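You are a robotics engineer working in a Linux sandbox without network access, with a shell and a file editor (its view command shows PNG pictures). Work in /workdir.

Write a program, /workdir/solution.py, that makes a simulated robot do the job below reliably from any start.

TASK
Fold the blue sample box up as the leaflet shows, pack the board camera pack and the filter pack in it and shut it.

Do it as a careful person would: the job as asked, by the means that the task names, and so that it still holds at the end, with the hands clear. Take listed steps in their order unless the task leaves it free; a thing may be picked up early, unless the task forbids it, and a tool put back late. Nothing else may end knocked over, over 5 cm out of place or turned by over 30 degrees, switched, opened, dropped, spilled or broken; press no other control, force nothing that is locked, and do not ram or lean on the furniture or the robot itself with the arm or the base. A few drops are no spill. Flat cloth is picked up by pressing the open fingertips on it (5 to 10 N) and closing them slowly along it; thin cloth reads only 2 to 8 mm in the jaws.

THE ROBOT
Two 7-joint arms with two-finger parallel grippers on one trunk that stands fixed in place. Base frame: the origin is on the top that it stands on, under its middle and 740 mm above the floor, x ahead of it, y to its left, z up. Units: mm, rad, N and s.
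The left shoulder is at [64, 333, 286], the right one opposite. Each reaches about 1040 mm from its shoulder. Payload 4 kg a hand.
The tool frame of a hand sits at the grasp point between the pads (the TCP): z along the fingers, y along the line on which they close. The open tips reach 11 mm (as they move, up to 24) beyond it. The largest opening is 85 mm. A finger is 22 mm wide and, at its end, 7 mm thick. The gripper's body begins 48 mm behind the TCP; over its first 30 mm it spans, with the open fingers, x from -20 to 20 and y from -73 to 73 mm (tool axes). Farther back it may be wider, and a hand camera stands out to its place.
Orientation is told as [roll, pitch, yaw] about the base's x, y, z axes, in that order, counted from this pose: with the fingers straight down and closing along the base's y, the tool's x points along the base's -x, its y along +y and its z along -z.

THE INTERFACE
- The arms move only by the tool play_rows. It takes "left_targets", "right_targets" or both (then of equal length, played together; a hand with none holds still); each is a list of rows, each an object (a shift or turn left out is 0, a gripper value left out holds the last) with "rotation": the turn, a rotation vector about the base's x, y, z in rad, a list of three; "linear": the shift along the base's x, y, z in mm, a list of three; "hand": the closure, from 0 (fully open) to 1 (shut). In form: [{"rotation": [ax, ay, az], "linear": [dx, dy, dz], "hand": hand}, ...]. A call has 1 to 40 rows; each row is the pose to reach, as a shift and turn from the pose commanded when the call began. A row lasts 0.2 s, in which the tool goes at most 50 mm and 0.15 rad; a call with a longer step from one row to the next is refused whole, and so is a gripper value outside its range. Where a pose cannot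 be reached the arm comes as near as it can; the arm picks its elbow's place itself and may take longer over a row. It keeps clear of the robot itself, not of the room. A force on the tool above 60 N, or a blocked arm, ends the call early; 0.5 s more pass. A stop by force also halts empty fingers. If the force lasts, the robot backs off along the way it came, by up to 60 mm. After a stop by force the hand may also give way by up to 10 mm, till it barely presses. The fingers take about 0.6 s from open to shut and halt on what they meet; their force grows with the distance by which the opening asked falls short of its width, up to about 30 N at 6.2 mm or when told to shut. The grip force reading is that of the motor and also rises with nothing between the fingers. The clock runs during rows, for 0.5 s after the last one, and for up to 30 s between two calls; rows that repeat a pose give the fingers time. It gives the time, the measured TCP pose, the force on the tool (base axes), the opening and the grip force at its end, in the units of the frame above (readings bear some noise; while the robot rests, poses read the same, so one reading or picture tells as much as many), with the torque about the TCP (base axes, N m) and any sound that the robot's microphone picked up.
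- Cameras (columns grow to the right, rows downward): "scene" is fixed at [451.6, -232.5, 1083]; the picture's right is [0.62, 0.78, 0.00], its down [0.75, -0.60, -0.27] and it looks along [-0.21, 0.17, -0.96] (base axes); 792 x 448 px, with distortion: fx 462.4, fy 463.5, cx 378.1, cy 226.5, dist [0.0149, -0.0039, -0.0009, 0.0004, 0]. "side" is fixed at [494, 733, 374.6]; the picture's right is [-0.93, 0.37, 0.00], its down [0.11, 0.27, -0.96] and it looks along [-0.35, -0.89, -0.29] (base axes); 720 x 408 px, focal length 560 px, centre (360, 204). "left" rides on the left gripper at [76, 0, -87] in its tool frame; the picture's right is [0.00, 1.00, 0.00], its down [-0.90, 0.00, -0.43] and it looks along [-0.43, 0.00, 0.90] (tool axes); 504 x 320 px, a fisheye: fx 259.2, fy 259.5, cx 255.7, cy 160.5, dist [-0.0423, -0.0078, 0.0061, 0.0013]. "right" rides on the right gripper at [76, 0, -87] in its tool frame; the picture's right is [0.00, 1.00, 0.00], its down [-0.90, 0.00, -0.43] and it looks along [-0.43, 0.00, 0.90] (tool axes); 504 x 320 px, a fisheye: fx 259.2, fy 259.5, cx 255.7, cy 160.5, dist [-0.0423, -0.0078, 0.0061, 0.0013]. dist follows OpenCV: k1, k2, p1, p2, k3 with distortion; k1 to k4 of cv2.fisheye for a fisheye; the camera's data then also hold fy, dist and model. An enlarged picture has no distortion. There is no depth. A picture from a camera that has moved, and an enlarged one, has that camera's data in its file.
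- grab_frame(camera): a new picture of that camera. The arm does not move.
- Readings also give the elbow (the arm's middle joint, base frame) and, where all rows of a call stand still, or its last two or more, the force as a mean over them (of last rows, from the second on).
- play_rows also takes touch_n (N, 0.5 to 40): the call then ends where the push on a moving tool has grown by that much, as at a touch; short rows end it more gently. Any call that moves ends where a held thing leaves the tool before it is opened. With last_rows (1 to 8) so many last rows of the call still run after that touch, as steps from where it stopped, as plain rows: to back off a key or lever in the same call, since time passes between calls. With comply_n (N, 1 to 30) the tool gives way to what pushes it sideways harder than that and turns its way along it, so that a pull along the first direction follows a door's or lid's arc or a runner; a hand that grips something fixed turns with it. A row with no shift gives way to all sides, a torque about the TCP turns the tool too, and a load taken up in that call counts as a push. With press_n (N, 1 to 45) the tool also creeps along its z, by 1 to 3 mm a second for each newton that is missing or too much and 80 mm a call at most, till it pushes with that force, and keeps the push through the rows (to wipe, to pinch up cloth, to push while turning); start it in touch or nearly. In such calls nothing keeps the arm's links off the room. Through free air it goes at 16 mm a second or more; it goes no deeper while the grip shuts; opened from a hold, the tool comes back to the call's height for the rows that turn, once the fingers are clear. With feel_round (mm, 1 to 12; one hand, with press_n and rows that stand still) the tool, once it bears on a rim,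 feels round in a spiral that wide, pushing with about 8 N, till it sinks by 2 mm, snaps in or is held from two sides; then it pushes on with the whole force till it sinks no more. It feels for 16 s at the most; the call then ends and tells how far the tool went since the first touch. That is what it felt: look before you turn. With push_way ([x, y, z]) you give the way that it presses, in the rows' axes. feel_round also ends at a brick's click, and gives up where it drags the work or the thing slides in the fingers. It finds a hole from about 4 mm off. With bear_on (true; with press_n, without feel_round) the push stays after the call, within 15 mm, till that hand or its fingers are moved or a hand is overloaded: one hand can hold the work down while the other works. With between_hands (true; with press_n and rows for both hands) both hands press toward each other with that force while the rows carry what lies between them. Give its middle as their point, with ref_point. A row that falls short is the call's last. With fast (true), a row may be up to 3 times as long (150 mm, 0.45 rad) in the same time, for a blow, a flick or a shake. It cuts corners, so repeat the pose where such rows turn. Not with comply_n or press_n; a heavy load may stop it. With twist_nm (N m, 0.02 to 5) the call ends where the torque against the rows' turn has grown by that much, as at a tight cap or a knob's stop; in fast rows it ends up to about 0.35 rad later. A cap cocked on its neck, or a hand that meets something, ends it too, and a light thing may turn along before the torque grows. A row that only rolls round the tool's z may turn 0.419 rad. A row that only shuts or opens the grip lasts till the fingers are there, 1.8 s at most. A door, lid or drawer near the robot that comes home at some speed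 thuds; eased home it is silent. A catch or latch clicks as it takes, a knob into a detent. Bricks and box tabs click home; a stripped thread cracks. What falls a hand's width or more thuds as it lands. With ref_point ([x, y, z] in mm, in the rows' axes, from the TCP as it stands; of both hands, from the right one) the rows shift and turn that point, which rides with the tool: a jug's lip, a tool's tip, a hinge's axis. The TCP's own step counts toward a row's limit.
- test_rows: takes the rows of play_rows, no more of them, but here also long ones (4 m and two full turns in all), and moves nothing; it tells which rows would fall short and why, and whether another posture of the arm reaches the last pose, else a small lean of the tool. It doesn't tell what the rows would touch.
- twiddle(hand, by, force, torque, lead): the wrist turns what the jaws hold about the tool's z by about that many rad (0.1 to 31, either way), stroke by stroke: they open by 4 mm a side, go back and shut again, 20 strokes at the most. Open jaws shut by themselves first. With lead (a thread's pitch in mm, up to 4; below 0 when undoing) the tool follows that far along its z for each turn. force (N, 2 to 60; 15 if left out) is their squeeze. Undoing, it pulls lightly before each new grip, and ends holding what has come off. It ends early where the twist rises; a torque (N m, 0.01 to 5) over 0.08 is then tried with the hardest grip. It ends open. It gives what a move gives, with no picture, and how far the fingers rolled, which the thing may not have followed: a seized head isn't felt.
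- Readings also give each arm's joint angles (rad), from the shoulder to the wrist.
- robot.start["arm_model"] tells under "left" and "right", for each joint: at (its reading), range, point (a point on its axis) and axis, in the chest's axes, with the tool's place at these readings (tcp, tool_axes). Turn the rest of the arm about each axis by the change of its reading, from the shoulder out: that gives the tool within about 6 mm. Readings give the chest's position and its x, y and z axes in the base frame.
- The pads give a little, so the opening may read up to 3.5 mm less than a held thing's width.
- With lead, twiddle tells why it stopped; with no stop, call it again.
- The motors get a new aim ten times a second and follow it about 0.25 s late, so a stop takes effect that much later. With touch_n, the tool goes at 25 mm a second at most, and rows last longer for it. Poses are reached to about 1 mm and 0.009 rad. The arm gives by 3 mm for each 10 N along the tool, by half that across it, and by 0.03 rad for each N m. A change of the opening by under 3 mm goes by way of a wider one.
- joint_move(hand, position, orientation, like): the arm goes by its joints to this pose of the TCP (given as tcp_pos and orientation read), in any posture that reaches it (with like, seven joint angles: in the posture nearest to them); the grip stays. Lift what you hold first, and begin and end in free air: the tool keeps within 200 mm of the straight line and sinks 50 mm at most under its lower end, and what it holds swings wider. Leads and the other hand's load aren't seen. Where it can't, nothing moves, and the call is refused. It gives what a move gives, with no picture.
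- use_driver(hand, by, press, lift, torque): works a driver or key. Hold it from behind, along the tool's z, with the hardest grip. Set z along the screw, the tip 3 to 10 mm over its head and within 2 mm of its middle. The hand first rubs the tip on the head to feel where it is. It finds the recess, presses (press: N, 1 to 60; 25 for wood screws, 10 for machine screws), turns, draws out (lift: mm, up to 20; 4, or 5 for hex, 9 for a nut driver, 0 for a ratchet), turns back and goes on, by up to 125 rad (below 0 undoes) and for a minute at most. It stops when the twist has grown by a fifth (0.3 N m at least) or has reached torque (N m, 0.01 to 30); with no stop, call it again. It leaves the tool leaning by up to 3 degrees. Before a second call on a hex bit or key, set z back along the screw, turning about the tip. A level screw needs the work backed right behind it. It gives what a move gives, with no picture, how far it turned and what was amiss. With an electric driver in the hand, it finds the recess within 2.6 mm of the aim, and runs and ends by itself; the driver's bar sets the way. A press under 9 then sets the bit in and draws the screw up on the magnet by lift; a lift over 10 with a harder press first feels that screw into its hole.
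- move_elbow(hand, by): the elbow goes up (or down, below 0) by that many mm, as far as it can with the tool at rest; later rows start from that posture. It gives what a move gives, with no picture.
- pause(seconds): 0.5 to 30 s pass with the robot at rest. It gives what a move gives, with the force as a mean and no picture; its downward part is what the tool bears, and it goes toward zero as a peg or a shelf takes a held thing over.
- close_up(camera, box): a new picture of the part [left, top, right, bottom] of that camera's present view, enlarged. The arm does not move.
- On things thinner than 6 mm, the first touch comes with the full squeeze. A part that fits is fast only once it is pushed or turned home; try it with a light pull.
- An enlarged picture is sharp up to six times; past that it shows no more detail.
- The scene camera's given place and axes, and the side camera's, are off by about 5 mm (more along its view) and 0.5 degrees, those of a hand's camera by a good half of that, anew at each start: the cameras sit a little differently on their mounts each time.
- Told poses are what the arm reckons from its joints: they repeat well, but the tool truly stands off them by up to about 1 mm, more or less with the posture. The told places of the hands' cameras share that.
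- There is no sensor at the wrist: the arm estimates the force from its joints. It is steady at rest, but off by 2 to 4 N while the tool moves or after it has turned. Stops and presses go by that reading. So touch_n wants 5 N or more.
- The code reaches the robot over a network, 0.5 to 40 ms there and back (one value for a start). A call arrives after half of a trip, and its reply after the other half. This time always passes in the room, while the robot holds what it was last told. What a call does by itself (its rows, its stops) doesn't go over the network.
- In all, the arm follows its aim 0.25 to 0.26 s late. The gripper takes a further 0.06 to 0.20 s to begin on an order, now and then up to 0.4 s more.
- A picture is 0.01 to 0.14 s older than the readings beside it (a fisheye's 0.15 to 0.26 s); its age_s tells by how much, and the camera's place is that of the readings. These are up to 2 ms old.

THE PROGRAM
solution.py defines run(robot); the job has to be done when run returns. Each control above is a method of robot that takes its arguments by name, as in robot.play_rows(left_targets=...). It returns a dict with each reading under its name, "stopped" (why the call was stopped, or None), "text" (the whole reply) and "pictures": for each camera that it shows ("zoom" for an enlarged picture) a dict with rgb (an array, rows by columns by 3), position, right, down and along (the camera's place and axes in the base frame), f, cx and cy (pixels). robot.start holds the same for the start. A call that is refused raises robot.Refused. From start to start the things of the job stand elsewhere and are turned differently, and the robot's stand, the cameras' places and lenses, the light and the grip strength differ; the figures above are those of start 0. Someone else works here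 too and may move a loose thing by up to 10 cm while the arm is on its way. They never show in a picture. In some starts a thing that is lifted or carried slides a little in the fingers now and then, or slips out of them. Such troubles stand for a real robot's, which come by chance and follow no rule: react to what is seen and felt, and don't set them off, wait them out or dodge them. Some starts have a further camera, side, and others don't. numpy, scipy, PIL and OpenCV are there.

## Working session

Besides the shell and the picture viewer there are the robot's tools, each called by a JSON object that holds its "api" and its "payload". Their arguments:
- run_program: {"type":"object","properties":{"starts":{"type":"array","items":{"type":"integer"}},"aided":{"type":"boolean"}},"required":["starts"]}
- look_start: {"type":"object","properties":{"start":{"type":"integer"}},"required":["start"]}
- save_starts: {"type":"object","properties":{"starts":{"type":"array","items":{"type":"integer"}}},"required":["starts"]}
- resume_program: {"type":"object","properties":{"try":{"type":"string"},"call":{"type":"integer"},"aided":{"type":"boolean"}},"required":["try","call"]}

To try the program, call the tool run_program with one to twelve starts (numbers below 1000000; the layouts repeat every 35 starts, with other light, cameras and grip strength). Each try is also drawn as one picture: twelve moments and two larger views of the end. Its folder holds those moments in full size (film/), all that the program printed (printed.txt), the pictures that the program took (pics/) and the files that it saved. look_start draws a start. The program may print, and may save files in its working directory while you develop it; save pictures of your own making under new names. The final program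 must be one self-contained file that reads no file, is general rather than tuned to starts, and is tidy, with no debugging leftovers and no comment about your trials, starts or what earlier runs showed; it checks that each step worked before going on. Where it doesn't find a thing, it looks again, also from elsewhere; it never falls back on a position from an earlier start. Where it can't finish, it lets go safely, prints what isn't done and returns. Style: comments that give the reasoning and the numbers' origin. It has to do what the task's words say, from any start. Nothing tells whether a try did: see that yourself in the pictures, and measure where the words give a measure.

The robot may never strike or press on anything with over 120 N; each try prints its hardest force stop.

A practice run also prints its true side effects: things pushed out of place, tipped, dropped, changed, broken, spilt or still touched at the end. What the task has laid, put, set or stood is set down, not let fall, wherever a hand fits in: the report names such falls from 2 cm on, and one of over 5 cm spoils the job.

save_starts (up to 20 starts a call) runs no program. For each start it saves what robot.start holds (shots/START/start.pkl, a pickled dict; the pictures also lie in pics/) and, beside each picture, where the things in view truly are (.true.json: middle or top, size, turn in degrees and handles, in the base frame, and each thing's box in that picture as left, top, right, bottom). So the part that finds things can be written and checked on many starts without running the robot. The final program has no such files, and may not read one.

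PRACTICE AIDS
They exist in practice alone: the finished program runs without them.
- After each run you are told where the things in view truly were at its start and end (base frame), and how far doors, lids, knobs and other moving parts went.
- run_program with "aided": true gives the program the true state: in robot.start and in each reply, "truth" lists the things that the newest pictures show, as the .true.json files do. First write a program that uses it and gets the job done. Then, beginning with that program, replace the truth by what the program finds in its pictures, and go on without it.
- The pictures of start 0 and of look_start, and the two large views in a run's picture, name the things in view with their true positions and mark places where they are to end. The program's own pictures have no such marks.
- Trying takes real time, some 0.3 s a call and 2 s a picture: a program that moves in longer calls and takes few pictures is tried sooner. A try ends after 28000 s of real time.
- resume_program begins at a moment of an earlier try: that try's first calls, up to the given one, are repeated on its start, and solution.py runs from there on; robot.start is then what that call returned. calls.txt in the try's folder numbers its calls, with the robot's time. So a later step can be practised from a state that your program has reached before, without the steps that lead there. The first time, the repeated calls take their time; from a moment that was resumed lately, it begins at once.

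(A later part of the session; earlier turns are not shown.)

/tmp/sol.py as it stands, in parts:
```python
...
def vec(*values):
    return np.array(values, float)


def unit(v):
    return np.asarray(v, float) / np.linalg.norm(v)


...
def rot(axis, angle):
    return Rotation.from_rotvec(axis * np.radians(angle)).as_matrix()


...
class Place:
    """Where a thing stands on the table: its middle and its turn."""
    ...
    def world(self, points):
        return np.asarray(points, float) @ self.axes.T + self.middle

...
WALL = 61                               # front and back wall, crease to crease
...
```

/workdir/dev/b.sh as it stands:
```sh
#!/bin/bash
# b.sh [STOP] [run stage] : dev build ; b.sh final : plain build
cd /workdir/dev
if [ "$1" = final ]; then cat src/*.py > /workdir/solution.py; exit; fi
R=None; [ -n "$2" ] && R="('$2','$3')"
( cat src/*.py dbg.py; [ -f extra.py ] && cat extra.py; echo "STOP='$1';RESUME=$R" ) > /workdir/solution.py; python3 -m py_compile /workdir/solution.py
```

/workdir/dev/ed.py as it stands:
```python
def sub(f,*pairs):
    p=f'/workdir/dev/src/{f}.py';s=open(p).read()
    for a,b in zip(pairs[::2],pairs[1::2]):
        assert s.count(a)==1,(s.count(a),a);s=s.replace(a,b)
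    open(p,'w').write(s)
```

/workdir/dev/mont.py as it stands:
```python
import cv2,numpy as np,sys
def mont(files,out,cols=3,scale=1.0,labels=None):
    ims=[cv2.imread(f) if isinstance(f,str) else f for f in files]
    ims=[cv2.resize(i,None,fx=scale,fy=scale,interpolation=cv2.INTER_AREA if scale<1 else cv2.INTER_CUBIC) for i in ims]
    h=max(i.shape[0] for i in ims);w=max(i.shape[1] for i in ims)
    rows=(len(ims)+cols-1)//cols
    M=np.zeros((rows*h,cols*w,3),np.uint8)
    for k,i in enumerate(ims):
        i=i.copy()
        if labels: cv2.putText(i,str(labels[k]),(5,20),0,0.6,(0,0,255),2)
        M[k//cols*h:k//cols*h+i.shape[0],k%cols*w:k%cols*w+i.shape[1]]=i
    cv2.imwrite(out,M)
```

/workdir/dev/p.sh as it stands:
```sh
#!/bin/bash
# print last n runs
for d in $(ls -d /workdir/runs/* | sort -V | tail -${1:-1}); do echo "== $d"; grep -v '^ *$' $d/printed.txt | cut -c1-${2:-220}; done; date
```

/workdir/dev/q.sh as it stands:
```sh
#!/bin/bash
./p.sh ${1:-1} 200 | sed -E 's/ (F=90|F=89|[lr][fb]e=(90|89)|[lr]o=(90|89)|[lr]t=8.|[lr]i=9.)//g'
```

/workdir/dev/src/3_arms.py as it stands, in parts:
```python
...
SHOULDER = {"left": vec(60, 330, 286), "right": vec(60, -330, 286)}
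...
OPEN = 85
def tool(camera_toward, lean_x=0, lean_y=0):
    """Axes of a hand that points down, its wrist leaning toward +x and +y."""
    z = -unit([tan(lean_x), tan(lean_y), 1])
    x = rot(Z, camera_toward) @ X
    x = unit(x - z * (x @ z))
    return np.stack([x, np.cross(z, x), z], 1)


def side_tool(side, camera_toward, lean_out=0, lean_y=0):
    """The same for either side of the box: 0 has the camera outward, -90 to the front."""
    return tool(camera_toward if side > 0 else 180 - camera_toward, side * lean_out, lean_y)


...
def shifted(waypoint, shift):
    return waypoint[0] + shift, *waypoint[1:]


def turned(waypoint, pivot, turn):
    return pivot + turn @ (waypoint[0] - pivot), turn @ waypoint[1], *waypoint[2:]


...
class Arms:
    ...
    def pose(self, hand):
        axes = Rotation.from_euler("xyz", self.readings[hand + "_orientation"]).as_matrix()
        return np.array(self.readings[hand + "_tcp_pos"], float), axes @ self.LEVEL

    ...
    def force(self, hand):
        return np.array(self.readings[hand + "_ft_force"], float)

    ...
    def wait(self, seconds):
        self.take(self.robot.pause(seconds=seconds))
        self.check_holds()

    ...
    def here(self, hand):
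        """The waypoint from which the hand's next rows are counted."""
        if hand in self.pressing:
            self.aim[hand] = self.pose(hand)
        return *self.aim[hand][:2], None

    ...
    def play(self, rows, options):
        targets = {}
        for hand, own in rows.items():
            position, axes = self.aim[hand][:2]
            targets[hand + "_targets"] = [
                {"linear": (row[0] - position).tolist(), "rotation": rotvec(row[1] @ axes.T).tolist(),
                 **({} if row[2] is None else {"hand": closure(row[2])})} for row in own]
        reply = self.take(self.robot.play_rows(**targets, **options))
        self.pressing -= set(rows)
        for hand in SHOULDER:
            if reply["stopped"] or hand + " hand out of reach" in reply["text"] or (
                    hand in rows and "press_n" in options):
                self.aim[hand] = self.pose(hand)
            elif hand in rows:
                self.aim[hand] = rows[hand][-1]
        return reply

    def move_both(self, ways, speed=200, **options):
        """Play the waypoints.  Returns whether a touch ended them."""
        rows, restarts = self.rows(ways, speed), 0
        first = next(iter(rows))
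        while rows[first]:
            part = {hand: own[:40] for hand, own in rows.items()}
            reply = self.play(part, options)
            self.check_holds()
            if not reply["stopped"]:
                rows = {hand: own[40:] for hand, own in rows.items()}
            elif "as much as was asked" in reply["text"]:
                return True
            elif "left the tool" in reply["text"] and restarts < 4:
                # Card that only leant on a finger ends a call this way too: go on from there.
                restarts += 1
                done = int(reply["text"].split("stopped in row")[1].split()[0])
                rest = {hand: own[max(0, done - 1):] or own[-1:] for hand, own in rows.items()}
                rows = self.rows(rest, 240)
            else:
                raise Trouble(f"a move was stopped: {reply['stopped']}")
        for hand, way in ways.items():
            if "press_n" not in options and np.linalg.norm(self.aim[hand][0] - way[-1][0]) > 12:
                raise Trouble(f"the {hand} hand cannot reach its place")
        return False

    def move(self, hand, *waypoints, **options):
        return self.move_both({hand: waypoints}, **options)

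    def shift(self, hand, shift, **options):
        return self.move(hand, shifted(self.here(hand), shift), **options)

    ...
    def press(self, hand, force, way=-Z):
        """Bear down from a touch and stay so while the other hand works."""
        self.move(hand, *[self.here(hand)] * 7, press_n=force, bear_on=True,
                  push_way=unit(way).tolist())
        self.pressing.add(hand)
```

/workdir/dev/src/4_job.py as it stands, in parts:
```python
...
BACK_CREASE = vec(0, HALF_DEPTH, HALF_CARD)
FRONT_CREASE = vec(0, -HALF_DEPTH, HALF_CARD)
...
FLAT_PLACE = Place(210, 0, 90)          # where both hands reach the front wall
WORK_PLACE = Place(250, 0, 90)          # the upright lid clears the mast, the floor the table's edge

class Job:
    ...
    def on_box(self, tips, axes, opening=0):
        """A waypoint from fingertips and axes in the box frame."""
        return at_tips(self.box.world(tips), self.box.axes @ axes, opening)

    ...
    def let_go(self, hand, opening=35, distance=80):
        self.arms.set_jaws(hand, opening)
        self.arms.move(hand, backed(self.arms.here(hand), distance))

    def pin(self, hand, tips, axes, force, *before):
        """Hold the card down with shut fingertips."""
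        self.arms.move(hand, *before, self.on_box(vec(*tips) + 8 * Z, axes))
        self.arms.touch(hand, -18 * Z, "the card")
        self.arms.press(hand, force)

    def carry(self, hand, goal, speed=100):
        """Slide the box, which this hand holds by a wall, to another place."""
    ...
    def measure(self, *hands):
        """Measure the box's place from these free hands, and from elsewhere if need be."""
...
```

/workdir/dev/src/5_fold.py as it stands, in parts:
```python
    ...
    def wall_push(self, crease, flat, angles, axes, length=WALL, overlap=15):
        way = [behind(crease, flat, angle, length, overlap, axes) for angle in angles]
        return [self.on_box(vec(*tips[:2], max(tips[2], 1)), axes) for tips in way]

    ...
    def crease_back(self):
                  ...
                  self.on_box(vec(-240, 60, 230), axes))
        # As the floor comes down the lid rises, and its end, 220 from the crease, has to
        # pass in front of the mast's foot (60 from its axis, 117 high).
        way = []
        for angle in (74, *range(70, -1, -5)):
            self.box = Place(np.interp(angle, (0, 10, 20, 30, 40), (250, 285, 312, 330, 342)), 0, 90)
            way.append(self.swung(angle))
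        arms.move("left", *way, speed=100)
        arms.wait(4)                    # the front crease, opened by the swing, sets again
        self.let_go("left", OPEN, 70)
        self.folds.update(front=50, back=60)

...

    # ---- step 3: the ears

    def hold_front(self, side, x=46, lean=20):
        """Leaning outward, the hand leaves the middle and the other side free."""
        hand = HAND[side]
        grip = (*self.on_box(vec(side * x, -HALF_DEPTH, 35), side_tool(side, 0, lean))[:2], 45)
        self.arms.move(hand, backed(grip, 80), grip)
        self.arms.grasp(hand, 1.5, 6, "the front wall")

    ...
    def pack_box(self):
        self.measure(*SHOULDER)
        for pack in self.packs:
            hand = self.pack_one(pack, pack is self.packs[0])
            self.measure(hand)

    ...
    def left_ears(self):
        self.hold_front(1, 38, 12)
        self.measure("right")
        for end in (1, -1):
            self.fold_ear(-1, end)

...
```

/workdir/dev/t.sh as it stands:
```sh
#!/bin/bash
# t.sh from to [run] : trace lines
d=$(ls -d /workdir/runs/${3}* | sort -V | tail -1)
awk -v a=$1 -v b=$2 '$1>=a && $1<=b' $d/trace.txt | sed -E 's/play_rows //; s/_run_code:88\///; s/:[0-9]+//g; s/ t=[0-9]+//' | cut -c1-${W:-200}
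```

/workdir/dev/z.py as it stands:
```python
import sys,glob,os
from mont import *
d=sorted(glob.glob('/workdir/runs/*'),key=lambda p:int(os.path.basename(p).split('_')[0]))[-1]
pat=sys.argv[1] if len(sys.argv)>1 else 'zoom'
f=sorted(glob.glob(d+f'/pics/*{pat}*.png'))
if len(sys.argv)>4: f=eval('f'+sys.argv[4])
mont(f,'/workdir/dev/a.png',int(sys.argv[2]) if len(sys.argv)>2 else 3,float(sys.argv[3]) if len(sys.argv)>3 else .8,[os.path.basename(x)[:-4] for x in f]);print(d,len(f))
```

View /workdir/runs/037_start32/film.png

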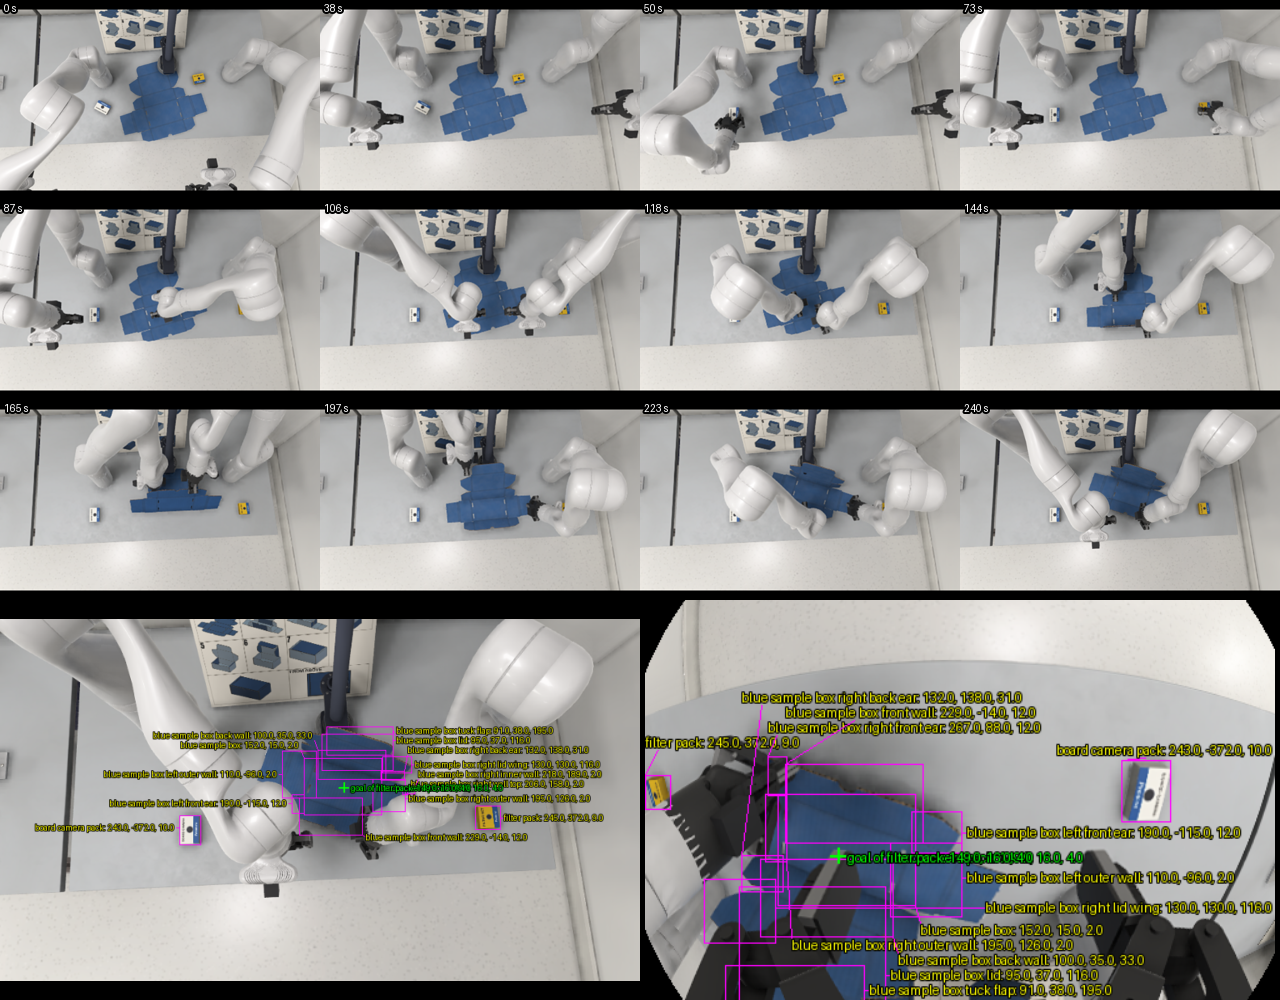

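```bash
cd /workdir/dev; cat > /tmp/e.py <<'EOF'
from ed import sub
import re
sub('3_arms','''        self.pressing -= set(rows)
        for hand in SHOULDER:
''','''        if "press_n" in options:
            self.pressing |= set(rows)
        for hand in SHOULDER:
''',
'''    def move_both(self, ways, speed=200, **options):
        """Play the waypoints.  Returns whether a touch ended them."""
''','''    def ease(self, hand):
        """End a press.  The arm gives 0.3 for each N, so its true aim lay that much deeper."""
        lifted = shifted(self.here(hand), (5 + .35 * np.linalg.norm(self.force(hand))) * Z)
        self.play({hand: [lifted] * 2}, {})
        self.pressing.remove(hand)
        self.aim[hand] = self.pose(hand)

    def move_both(self, ways, speed=200, **options):
        """Play the waypoints.  Returns whether a touch ended them."""
        if "press_n" not in options:
            for hand in self.pressing & set(ways):
                self.ease(hand)
''',
'''                  push_way=unit(way).tolist())
        self.pressing.add(hand)
''','''                  push_way=unit(way).tolist())
''')
p='src/5_fold.py';s=open(p).read()
a=s.index('        arms.wait(4)                    # the front crease, opened');b=s.index('    # ---- step 3: the ears')
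s=s[:a]+'''        self.carry("left", WALL_PLACE)
        self.folds.update(front=90, back=60)

    def stand_front_wall(self):
        """The swing has opened the front crease.  A tilt of the hand sets it to over 50 again."""
        arms, crease = self.arms, vec(62, 0, 0) + FRONT_CREASE

        def push(angles):
            """The wrist keeps back from a leaflet at first, and from the mast at the end."""
            return [self.wall_push(FRONT_CREASE + 30 * X, -Y, [angle],
                                   tool(0, 0, np.interp(angle, (50, 120), (8, -6))))[0]
                    for angle in angles]

        held = arms.here("left")
        arms.move("left", *[turned(held, self.box.world(crease), rot(self.box.axes @ X, -angle))
                            for angle in (8, 16, 24)])
        arms.wait(4)
        self.let_go("left", OPEN, 50)
        start = push([36])[0]
        arms.move("left", shifted(start, 70 * Z), shifted(start, 60 * Z), start)
        arms.move("left", *push(range(50, 131, 10)), speed=120)
        arms.move("left", *push(range(134, 159, 4)), speed=40)
        arms.wait(6)
        way = push(range(140, 69, -10))
        arms.move("left", *way, shifted(way[-1], 70 * Z), speed=120)
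        self.folds["front"] = 87

    def stand_back_wall(self):
        """Push the lid over by its wing, then follow it down to the wall and press that."""
        arms, axes = self.arms, tool(0, 0, 8)

        def push(angles, x=97, length=154, overlap=20):
            return self.wall_push(BACK_CREASE + x * X, Y, angles, axes, length, overlap)

        start = shifted(push([46])[0], self.box.axes @ (8 * Y))
        arms.move("left", self.on_box(vec(120, -50, 220), axes), self.on_box(vec(190, 90, 220), axes),
                  *[shifted(start, self.box.axes @ shift) for shift in (vec(40, -10, 90), vec(12, 0, 50))],
                  start)
        arms.move("left", *push(range(46, 119, 6)), *push([122], 55, 150), *push([125], 30, WALL + 4, 15),
                  speed=100)
        arms.move("left", *push(range(130, 159, 4), 30, WALL + 4, 15), speed=40)
        arms.wait(6)
        arms.move("left", *push([140, 125], 30, WALL + 4, 15), *push([122], 55, 150),
                  *push([110, 95, 78]), speed=120)
        arms.shift("left", self.box.axes @ vec(70, 0, 60))
        arms.move("left", self.on_box(vec(170, -60, 200), axes))
        self.folds["back"] = 86

    def stand_walls(self):
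        axes = side_tool(-1, 0, 10, -22)
        self.pin("right", (-195, 0, 5), axes, 30, self.on_box(vec(-195, 0, 90), axes))
        self.stand_front_wall()
        self.stand_back_wall()

'''+s[b:]
open(p,'w').write(s)
sub('5_fold','''        self.measure(*SHOULDER)
        self.stand_walls()
''','''        self.measure("right")
        self.stand_walls()
''','''        self.hold_front(1, 38, 12)
''','''        self.hold_front(1, 38, 12)
        self.arms.shift("right", 110 * Z)
        self.carry("left", WORK_PLACE)
''')
sub('4_job','''WORK_PLACE = ''','''WALL_PLACE = Place(230, 0, 90)          # a finger fits between the front wall and a leaflet ahead
WORK_PLACE = ''')
EOF
PYTHONPATH=. python3 /tmp/e.py; cat mock.py; ./b.sh '' 037 crease_back; time python3 mock.py "[32,31]" full 2>&1 | tail -30
```

```text
import glob,sys,pickle,traceback,collections
for f in sorted(glob.glob('src/*.py')):
    if f.endswith('5_fold.py'): continue
src=''.join(open(f).read() for f in sorted(glob.glob('src/*.py')));open('/tmp/sol.py','w').write(src);exec(compile(src,'/tmp/sol.py','exec'))
from map import truth
np.set_printoptions(precision=0,suppress=True,linewidth=200)
class Mock:
    class Refused(Exception): pass
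    def __init__(s,n):
        s.start=pickle.load(open(f'/workdir/shots/{n}/start.pkl','rb'));s.P={h:(np.array(s.start[h+'_tcp_pos']),Arms.LEVEL.copy()) for h in SHOULDER};s.t=0;s.n=0;s.worst={};s.o={'left':85,'right':85};s.hh={}
    def rep(s,text='',stopped=None):
        s.n+=1;o={'text':text,'stopped':stopped,'time_s':s.t}
        for h,(p,R) in s.P.items(): o[h+'_tcp_pos']=p;o[h+'_orientation']=Rotation.from_matrix(R@Arms.LEVEL).as_euler('xyz');o[h+'_opening']=85;o[h+'_ft_force']=[0,0,0]
        return o
    def pause(s,seconds): s.t+=seconds;return s.rep()
    def joint_move(s,hand,position,orientation,like): s.P[hand]=(np.array(position),Rotation.from_euler('xyz',orientation).as_matrix()@Arms.LEVEL);return s.rep()
    def play_rows(s,**k):
        st=[x for x in traceback.extract_stack() if x.filename=='/tmp/sol.py' and x.name not in('play','move','move_both','shift','touch','set_jaws','grasp','press','pin','let_go','hover','rest','rise')];w=st[-1].name if st else '?'
        rows={h:k[h+'_targets'] for h in SHOULDER if h+'_targets' in k};P0=dict(s.P);N=len(next(iter(rows.values())));assert N<=40
        early='touch_n' in k and not(w in('pick',) or (w=='lay_in'))
        for i in range(N):
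            for h in rows:
                r=rows[h][i];f=.5 if early else 1;new=(P0[h][0]+f*np.array(r['linear']),Rotation.from_rotvec(r['rotation']).as_matrix()@P0[h][1])
                assert np.linalg.norm(new[0]-s.P[h][0])<=50 and np.linalg.norm(rotvec(new[1]@s.P[h][1].T))<=.15,(w,h)
                s.P[h]=new;p,R=new;wr=p-WRIST*R[:,2];B=p+HAND_BALLS[:,:3]@R.T
                g={"wd":np.linalg.norm(wr-SHOULDER[h])-250,'leaf':((334-B[:,0])*cos(36)+B[:,2]*sin(36)-HAND_BALLS[:,3])[2:].min(),'spin':175-abs(wrap(np.degrees(tilt_and_spin(h,p,R)[3])-heading(wr-SHOULDER[h])))}
                for nm,(foot,head,rad) in zip(('mast','mast','base','base'),POSTS):
                    sh=np.clip((B-foot)@(head-foot)/np.sum((head-foot)**2),0,1);g[nm]=min(g.get(nm,999),(np.linalg.norm(B-foot-sh[:,None]*(head-foot),axis=1)-HAND_BALLS[:,3]).min()-rad)
                Bs=[p+HAND_BALLS[:,:3]@R.T for p,R in s.P.values()];g['HH']=(np.linalg.norm(Bs[0][:,None]-Bs[1][None],axis=2)-HAND_BALLS[:,3][:,None]-HAND_BALLS[:,3]).min()
                for a,v in g.items():
                    if v<8 and v<s.worst.get((w,h[0],a),99): s.worst[w,h[0],a]=v
        s.t+=.2*N+.5
        return s.rep('stopped in row 1: as much as was asked\nheard: click, click','touch') if early else s.rep()
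def grasp(self,hand,least,most,what): self.set_jaws(hand,0);self.holds[hand]=least
Arms.grasp=grasp;Job.look=lambda s,*c:[];rng=np.random.default_rng(0)
def go(n,full,noise=0):
    T=truth(n);m=Mock(n);j=Job(m);b=T['blue sample box'];log=[];where={}
    off=lambda:rng.normal(0,noise,3)*vec(1,1,.2)
    for p in j.packs: where[p.name]=Place(*(vec(*T[p.name]['centre'][:2],T[p.name]['yaw'])))
    def survey():
        j.box=Place(*(vec(*b['centre'][:2],b['yaw'])+off()));j.leaflet_ahead=j.box.yaw<0
        for p in j.packs: p.place=where[p.name]
    def loc(*a,**k):
        if not j.folds and noise: j.box=Place(*(j.box.numbers()+off()*.15))
        return True
    j.survey=survey;j.locate=loc;j.spot=lambda *a:True
    for nm in('drag','push','pick'):
        def w(*a,old=getattr(j,nm),nm=nm):
            r=old(*a);log.append(f'{nm}{j.box.numbers()}' if nm!='pick' else f'pick({a[0][0]},{a[1].name[0]},q{a[2]},{a[3]},{a[1].place.middle[:2]})');return r
        setattr(j,nm,w)
    try:
        for st in j.steps():
            if full or st.__name__ in('get_ready','square_up','front_wall_up','pack_box'):
                if st.__name__=='pack_box' and not full: j.box=WORK_PLACE;j.arms.holds={};m.P={h:j.hover_pose(h)[:2] for h in SHOULDER};j.arms.aim=dict(m.P)
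                st()
    except Trouble as e: log.append('TROUBLE '+str(e))
    W={k:round(v) for k,v in m.worst.items() if (k[2]!='leaf' or j.leaflet_ahead) and (full or v<0)}
    print(n,f'n{m.n} t{m.t:.0f}',' '.join(log),' '.join(f'{a}/{h}/{k}={v}' for (a,h,k),v in W.items()))
if __name__=='__main__':
    for n in eval(sys.argv[1]): go(n,sys.argv[2]=='full',float(sys.argv[3]) if len(sys.argv)>3 else 0)
32 n253 t492 pick(r,b,q2,40,[ 208. -333.]) pick(l,f,q2,20,[ 81. 159.]) drag[210.   0. 104.] pick(r,b,q2,20,[ 245. -372.]) pick(l,f,q2,20,[245. 372.]) raise_front/l/HH=3 crease_back/r/spin=6 crease_back/l/spin=-4 ease/r/spin=6 stand_front_wall/l/spin=6 stand_back_wall/l/spin=-4 nudge_back_wall/l/spin=3 press_rim/l/wd=2 ease/l/wd=3
31 n290 t581 pick(l,f,q0,20,[  -3. -113.]) drag[ 23.  43. -72.] push[114.  64. -22.] push[82. 71. -2.] push[ 97. 145.  38.] drag[109.  17.  38.] push[80. 77. 73.] drag[175.   0.  73.] pick(l,b,q2,20,[157. 450.]) pick(l,f,q0,20,[245. 372.]) raise_front/r/spin=4 raise_front/r/wd=5 raise_front/l/leaf=5 raise_front/l/HH=3 ease/r/wd=6 ease/r/spin=4 crease_back/r/spin=4 crease_back/l/spin=-4 stand_front_wall/l/spin=6 stand_front_wall/l/leaf=6 stand_back_wall/l/spin=-4 fold_ear/r/leaf=-9 fold_ear/l/leaf=-9 nudge_back_wall/l/spin=3 slide_pack/l/leaf=4 pick/l/leaf=7 hold_side/r/leaf=2 carry/r/leaf=-11 hold_side/l/leaf=-11 wings/r/leaf=-11 carry/l/leaf=-11 shut/l/leaf=-11 press_rim/l/wd=2 ease/l/wd=3
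real	0m9.422s
user	0m9.260s
sys	0m0.152s
```

```bash
cd /workdir/dev; ./b.sh '' 036 front_wall_up
```

```text
(no output)
```

{"api": "resume_program", "payload": {"try": "036_start32", "call": 50, "aided": true}}

```text
start 32: the program ran to its end; ended at 292 s after 83 calls; force stops 0; side effects: none; picture: runs/038_start32/film.png
truly, at the start (base frame, mm): blue sample box middle [251.0, -30.0, 2.0], turned 104.0 degrees; board camera pack middle [208.0, -333.0, 10.0], turned -120.0 degrees; blue sample box inside top [247.0, -31.0, 3.0], turned 104.0 degrees; filter pack middle [81.0, 159.0, 9.0], turned 98.0 degrees; blue sample box front wall middle [333.0, -10.0, 2.0], turned to 0.0 degrees (shut 90.0, open 0.0); blue sample box right front ear middle [307.0, 95.0, 2.0], turned to -0.0 degrees (shut 90.0, open 0.0); blue sample box left front ear middle [357.0, -116.0, 2.0], turned to -0.0 degrees (shut 90.0, open 0.0)
truly, at the end (base frame, mm): blue sample box middle [249.0, -1.0, 2.0], turned 90.0 degrees; board camera pack middle [243.0, -372.0, 10.0], turned 180.0 degrees; blue sample box inside top [245.0, -1.0, 3.0], turned 90.0 degrees; filter pack middle [245.0, 372.0, 9.0], turned 180.0 degrees; blue sample box left front ear middle [282.0, -86.0, 32.0], turned to 88.2 degrees (shut 90.0, open 0.0); blue sample box front wall middle [306.0, -1.0, 32.0], turned to 85.4 degrees (shut 90.0, open 0.0); blue sample box left back ear middle [212.0, -89.0, 35.0], turned to 82.2 degrees (shut 90.0, open 0.0); blue sample box left outer wall middle [249.0, -120.0, 2.0], turned to 0.0 degrees (shut 90.0, open 0.0); blue sample box left wall top middle [249.0, -153.0, 2.0], turned to -0.3 degrees (shut 90.0, open 0.0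); blue sample box back wall middle [188.0, 0.0, 31.0], turned to 77.3 degrees (shut 90.0, open 0.0); blue sample box left lid wing middle [171.0, -100.0, 113.0], turned to 0.2 degrees (shut 90.0, open 0.0); blue sample box lid middle [171.0, 0.0, 112.0], turned to 0.9 degrees (shut 90.0, open 0.0); blue sample box left inner wall middle [249.0, -187.0, 2.0], turned to 0.2 degrees (shut 90.0, open 0.0); blue sample box right front ear middle [309.0, 108.0, 30.0], turned to -6.9 degrees (shut 90.0, open 0.0); blue sample box right lid wing middle [172.0, 99.0, 113.0], turned to 0.8 degrees (shut 90.0, open 0.0); blue sample box tuck flap middle [155.0, 0.0, 190.0], turned to 0.8 degrees (shut 90.0, open 0.0)
truly, parts that move: blue sample box front wall turns from 90 (shut) to 0 (open) degrees: 0 at the start, -8.8 to 145.8 on the way, 85.4 at the end; blue sample box right front ear turns from 90 (shut) to 0 (open) degrees: -0 at the start, -21 to 0.2 on the way, -6.9 at the end; blue sample box left front ear turns from 90 (shut) to 0 (open) degrees: -0 at the start, -21 to 150.3 on the way, 88.2 at the end; blue sample box left outer wall turns from 90 (shut) to 0 (open) degrees: 0.2 at the start, -0.9 to 0.6 on the way, 0 at the end; blue sample box left wall top turns from 90 (shut) to 0 (open) degrees: 0.1 at the start, -0.3 to 0.2 on the way, -0.3 at the end; blue sample box left inner wall turns from 90 (shut) to 0 (open) degrees: 0 at the start, 0 to 0.5 on the way, 0.2 at the end; blue sample box right outer wall turns from 90 (shut) to 0 (open) degrees: 0.1 at the start, -0.4 to 0.3 on the way, 0.1 at the end; blue sample box right wall top turns from 90 (shut) to 0 (open) degrees: -0.1 at the start, -0.1 to -0 on the way, 0 at the end
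```

```bash
cd /workdir/dev; ./q.sh
```

```text
== /workdir/runs/038_start32
[50] == front_wall_up real0 t=106 box(218 -14 2)104,0 
[68] == crease_back real58 t=138 box(217 -13 2)103,0
[88] == walls_up real167 t=177 box(229 1 2)90,0 B=58
  [90] locate False (230.0 0.0 90.0) err(1.0 -1.0 0.0) f0
  [94] locate True (229.5 2.4 90.0) err(0.5 1.4 -0.0) f29
[113] == left_ears real310 t=240 box(229 1 2)90,0 F=82 B=89 rfe=-7 lfe=-7 lbe=-17 L=2
  [120] locate True (250.5 -0.9 89.5) err(0.5 0.1 -0.5) f19
[128] == right_ears real425 t=284 box(249 -1 2)90,0 B=77 rfe=-7 lfe=88 rbe=-17 lbe=82 L=1
   [132] >> right hand out of reach, approached as far as the arm can: row 9 (row 9: joint 1, 7 at its end (1 is at the shoulder); short by 15.0 mm and 0.0 rad)
FAILED Trouble('the right hand cannot reach its place') ['run:1653', 'right_ears:1551', 'hold_front:1272', 'move:619', 'move_both:615']
[133] END real436 t=292 L(310 150 245) F(-4 -1 1) o85 R(305 -60 72) F(1 0 -2) o45 box(249 -1 2)90,0 F=85 B=77 rfe=-7 lfe=88 lbe=82
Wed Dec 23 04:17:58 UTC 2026
```

```bash
cd /workdir/dev; ./t.sh 88 133; python3 z.py '' 4 .62 '[-6:]'; python3 - <<'EOF'
import pickle
s=pickle.load(open('/workdir/shots/32/start.pkl','rb'))
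for h in ('left','right'):
    m=s['arm_model'][h]; print(h,[ (j['range']) for j in m['joints']] if 'joints' in m else m)
EOF
```

```text
88 crease_back/carry L(284 62 61) F(0 -1 2) o3 R(240 -215 253) F(-1 -0 0) o0 box(229 1 2)90,0 F=90 B=58
89 walls_up/measure/hover L(284 62 61) F(-1 -1 3) o3 R(310 -150 244) F(-2 -2 1) o85 box(229 1 1)90,0 F=89 B=59
90 grab_frame walls_up/measure/look L(284 62 61) F(-1 -1 3) o3 R(310 -150 244) F(-2 -2 1) o85 box(229 1 2)90,0 F=90 B=59
91 walls_up/measure L(284 62 61) F(-1 -0 5) o3 R(320 -230 259) F(-0 -0 0) o85 box(229 1 2)90,0 F=90 B=59
92 grab_frame walls_up/measure/look L(284 62 61) F(-1 -0 5) o3 R(320 -230 259) F(-0 -0 0) o85 box(229 1 2)90,0 F=90 B=59
93 grab_frame walls_up/measure/look L(284 62 61) F(-1 -0 5) o3 R(320 -230 259) F(-0 -0 0) o85 box(229 1 2)90,0 F=90 B=59
94 walls_up/measure/hover L(284 62 61) F(-1 -1 4) o3 R(311 -149 245) F(-1 -2 1) o85 box(229 1 2)90,0 F=90 B=59
95 walls_up/stand_walls/pin L(284 62 61) F(-1 -1 2) o3 R(238 -197 34) F(-0 -1 1) o0 box(229 1 2)90,0 F=90 B=59
96 pin/touch/shift L(284 63 61) F(-1 -1 0) o3 R(238 -196 27) F(0 -0 3) o0 box(229 1 2)90,0 F=89 B=59
97 stand_walls/pin/press L(284 63 61) F(-1 0 -1) o3 R(238 -196 26) F(1 2 28) o0 box(229 1 2)90,0 F=89 B=59
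98 walls_up/stand_walls/stand_front_wall L(260 63 56) F(-0 -1 2) o3 R(238 -196 26) F(2 2 31) o0 box(229 1 2)90,0 F=113 B=59
99 pause stand_walls/stand_front_wall/wait L(260 63 56) F(-0 -2 2) o3 R(238 -196 26) F(1 2 30) o0 box(229 1 2)90,0 F=113 B=59
100 stand_front_wall/let_go/set_jaws L(260 63 56) F(-2 -1 1) o85 R(238 -196 26) F(1 2 30) o0 box(229 1 2)90,0 F=62 B=59
101 stand_walls/stand_front_wall/let_go L(239 63 102) F(-2 -2 0) o85 R(238 -196 26) F(1 2 30) o0 box(229 1 2)90,0 F=62 B=59
102 walls_up/stand_walls/stand_front_wall L(340 33 46) F(-2 -1 2) o0 R(238 -196 26) F(1 2 30) o0 box(229 1 2)90,0 F=62 B=59
103 walls_up/stand_walls/stand_front_wall L(265 32 62) F(2 -1 4) o0 R(238 -196 26) F(1 1 29) o0 box(225 1 2)91,0 F=123 B=59
104 walls_up/stand_walls/stand_front_wall L(254 32 51) F(5 2 18) o0 R(238 -196 26) F(1 2 29) o0 box(225 1 2)91,0 F=141 B=59 rfe=-6 lfe=-6
105 pause stand_walls/stand_front_wall/wait L(252 32 48) F(2 1 13) o0 R(238 -196 26) F(1 2 29) o0 box(225 1 2)91,0 F=146 B=59 rfe=-21 lfe=-21
106 walls_up/stand_walls/stand_front_wall L(312 32 138) F(-2 -0 -1) o0 R(238 -196 26) F(1 1 30) o0 box(225 1 2)91,0 F=85 B=59 rfe=-7 lfe=-7
107 walls_up/stand_walls/stand_back_wall L(52 99 114) F(-2 -0 2) o0 R(238 -196 26) F(-1 2 31) o0 box(225 1 2)91,0 F=85 B=59 lfe=-7
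108 walls_up/stand_walls/stand_back_wall L(192 32 66) F(-1 1 2) o0 R(238 -196 26) F(-1 2 30) o0 box(225 1 2)91,0 F=85 B=127 lfe=-7 L=1 rw=1
109 walls_up/stand_walls/stand_back_wall L(208 32 54) F(-12 4 30) o0 R(238 -196 26) F(0 0 30) o0 box(228 1 2)90,0 F=85 B=144 lfe=-7 rbe=-12 lbe=-12 rw=1
110 pause stand_walls/stand_back_wall/wait L(211 32 49) F(-5 2 16) o0 R(238 -196 26) F(0 0 30) o0 box(228 1 2)90,0 F=82 B=152 lfe=-7 rbe=-42 lbe=-42
111 walls_up/stand_walls/stand_back_wall L(135 100 155) F(-1 -2 1) o0 R(238 -196 26) F(1 0 30) o0 box(229 1 2)90,0 B=89 lfe=-7 rbe=-17 lbe=-17 L=2
112 stand_walls/stand_back_wall/shift L(134 170 214) F(-2 -2 0) o0 R(238 -196 26) F(0 -0 31) o0 box(229 1 2)90,0 F=82 B=89 lfe=-7 rbe=-17 lbe=-17 L=2
113 walls_up/stand_walls/stand_back_wall L(288 173 223) F(-2 -1 1) o0 R(238 -196 26) F(0 0 31) o0 box(229 1 2)90,0 F=82 B=89 rfe=-7 lfe=-7 lbe=-17 L=2
114 left_ears/hold_front L(283 45 59) F(-1 0 2) o45 R(238 -196 26) F(1 1 31) o0 box(229 1 2)90,0 F=82 B=89 rfe=-7 lfe=-7 lbe=-17 L=2
115 hold_front/grasp/set_jaws L(284 45 59) F(-1 1 2) o3 R(238 -196 26) F(1 1 31) o0 box(229 1 2)90,0 F=90 B=89 rfe=-7 lfe=-7 lbe=-17 L=2
116 left_ears/shift/ease L(284 45 59) F(-1 1 3) o3 R(238 -197 33) F(1 1 -1) o0 box(229 1 2)90,0 F=90 B=88 rfe=-7 lfe=-7 rbe=-17 lbe=-17 L=1
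117 left_ears/shift L(284 45 59) F(-1 0 2) o3 R(239 -196 136) F(2 -1 -3) o0 box(229 1 2)90,0 F=90 B=87 rfe=-7 lfe=-7 rbe=-17 L=1
118 left_ears/carry L(304 43 59) F(-4 -1 3) o3 R(239 -196 136) F(2 -1 -3) o0 box(249 -1 2)90,0 F=90 B=86 rfe=-7 rbe=-17 lbe=-17 L=1
119 left_ears/measure/hover L(304 43 59) F(-2 1 4) o3 R(311 -150 245) F(-0 -1 -1) o84 box(250 -1 2)90,0 F=90 B=86 rfe=-7 lfe=-7 rbe=-17 L=1
120 grab_frame left_ears/measure/look L(304 43 59) F(-2 1 4) o3 R(311 -150 245) F(-0 -1 -1) o84 box(250 -1 2)90,0 F=90 B=86 rfe=-7 lfe=-7 rbe=-17 L=1
121 left_ears/fold_ear L(304 43 59) F(-1 0 4) o3 R(163 -135 48) F(-0 -1 -1) o0 box(249 -1 2)90,0 F=90 B=86 rfe=-7 rbe=-17 lbe=-17 L=1
122 left_ears/fold_ear L(304 43 59) F(-2 0 4) o3 R(235 -65 38) F(1 -2 0) o0 box(249 0 2)89,0 F=90 B=80 rfe=-7 lfe=-7 lbe=141 L=1
123 pause left_ears/fold_ear/wait L(304 43 59) F(-2 1 4) o3 R(235 -65 38) F(1 -1 -0) o0 box(249 0 2)90,0 F=90 B=77 rfe=-7 lfe=-7 lbe=141 L=1
124 left_ears/fold_ear L(304 43 59) F(-2 0 4) o3 R(271 -141 109) F(0 -1 -1) o0 box(249 -1 2)90,0 F=90 B=77 rfe=-7 lfe=-7 rbe=-17 lbe=82
125 left_ears/fold_ear L(304 43 59) F(-2 1 5) o3 R(336 -120 51) F(0 0 0) o0 box(249 -1 2)90,0 F=90 B=77 rfe=-7 lfe=-7 rbe=-17 lbe=82 L=1
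126 left_ears/fold_ear L(304 44 59) F(-3 2 3) o3 R(275 -64 53) F(-3 -2 0) o0 box(250 0 2)90,0 F=90 B=77 rfe=-7 lfe=150 lbe=82 L=1
127 pause left_ears/fold_ear/wait L(304 44 59) F(-3 1 5) o3 R(275 -65 52) F(-3 -2 -1) o0 box(250 -1 2)90,0 F=90 B=77 rfe=-7 lfe=150 lbe=82 L=1
128 left_ears/fold_ear L(304 43 59) F(-2 0 5) o3 R(284 -115 132) F(-0 -1 -1) o0 box(249 -1 2)90,0 F=90 B=77 rfe=-7 lfe=88 rbe=-17 lbe=82 L=1
129 right_ears/let_go/set_jaws L(303 44 59) F(-2 0 -0) o45 R(284 -115 132) F(-1 -1 -1) o0 box(249 -1 2)90,0 F=85 B=77 rfe=-7 lfe=88 rbe=-17 lbe=82
130 right_ears/let_go L(303 60 136) F(-2 -0 0) o45 R(284 -115 132) F(-1 -0 -1) o0 box(249 -1 2)90,0 F=85 B=77 rfe=-7 lfe=88 lbe=82
131 right_ears/hover L(310 150 245) F(-4 -2 -0) o85 R(284 -115 132) F(-0 -0 -0) o0 box(249 -1 2)90,0 F=85 B=77 rfe=-7 lfe=88 lbe=82
132 right_ears/hold_front L(310 150 245) F(-4 -1 1) o85 R(305 -60 72) F(1 0 -2) o45 box(249 -1 2)90,0 F=85 B=77 rfe=-7 lfe=88 lbe=82
133 grab_frame _run_module_as_main/look L(310 150 245) F(-4 -1 1) o85 R(305 -60 72) F(1 0 -2) o45 box(249 -1 2)90,0 F=85 B=77 rfe=-7 lfe=88 lbe=82
/workdir/runs/038_start32 6
left {'at': [0.28676, 0.60545, -0.42377, 0.98768, 0.23649, 1.59017, 2.50385], 'range': [[-3.05433, 3.05433], [-2.19911, 2.19911], [-3.05433, 3.05433], [0.03491, 2.53073], [-3.05433, 3.05433], [-2.04204, 2.04204], [-3.05433, 3.05433]], 'point': [[60.0, 330.0, -128.3], [61.5, 335.2, 0.0], [178.2, 307.4, 173.0], [289.3, 268.6, 347.5], [453.1, 139.6, 353.1], [538.1, 76.5, 355.2], [538.1, 76.3, 187.7]], 'axis': [[0.0, 0.0, -1.0], [0.2829, 0.9592, 0.0], [0.5459, -0.161, 0.8222], [0.5822, 0.7787, -0.2341], [0.8036, -0.5949, 0.0198], [0.595, 0.8038, 0.0003], [0.0004, 0.0, -1.0]], 'slides': [False, False, False, False, False, False, False], 'tcp': [538.1, 76.3, 45.7], 'tool_axes':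 [[-1.0, -0.0005, -0.0004], [-0.0005, 1.0, 0.0], [0.0004, 0.0, -1.0]]}
right {'at': [0.15551, 0.62221, 0.87354, 1.33064, -0.46967, 1.4001, -2.44119], 'range': [[-3.05433, 3.05433], [-2.19911, 2.19911], [-3.05433, 3.05433], [0.03491, 2.53073], [-3.05433, 3.05433], [-2.04204, 2.04204], [-3.05433, 3.05433]], 'point': [[60.0, -330.0, -128.3], [60.8, -335.3, 0.0], [183.0, -322.6, 171.0], [307.4, -298.9, 339.1], [467.6, -426.8, 300.7], [547.5, -494.0, 282.7], [547.5, -493.9, 115.2]], 'axis': [[0.0, 0.0, 1.0], [-0.1549, 0.9879, 0.0], [-0.5759, -0.0903, -0.8125], [0.5159, 0.7309, -0.4469], [-0.753, 0.6356, 0.1703], [0.6449, 0.7643, -0.001], [0.0009, 0.0005, 1.0]], 'slides': [False, False, False, False, False, False, False], 'tcp': [547.4, -494.0, -26.8], 'tool_axes': [[-1.0, 0.0005, 0.0009], [0.0005, 1.0, -0.0005], [-0.0009, -0.0005, -1.0]]}
```

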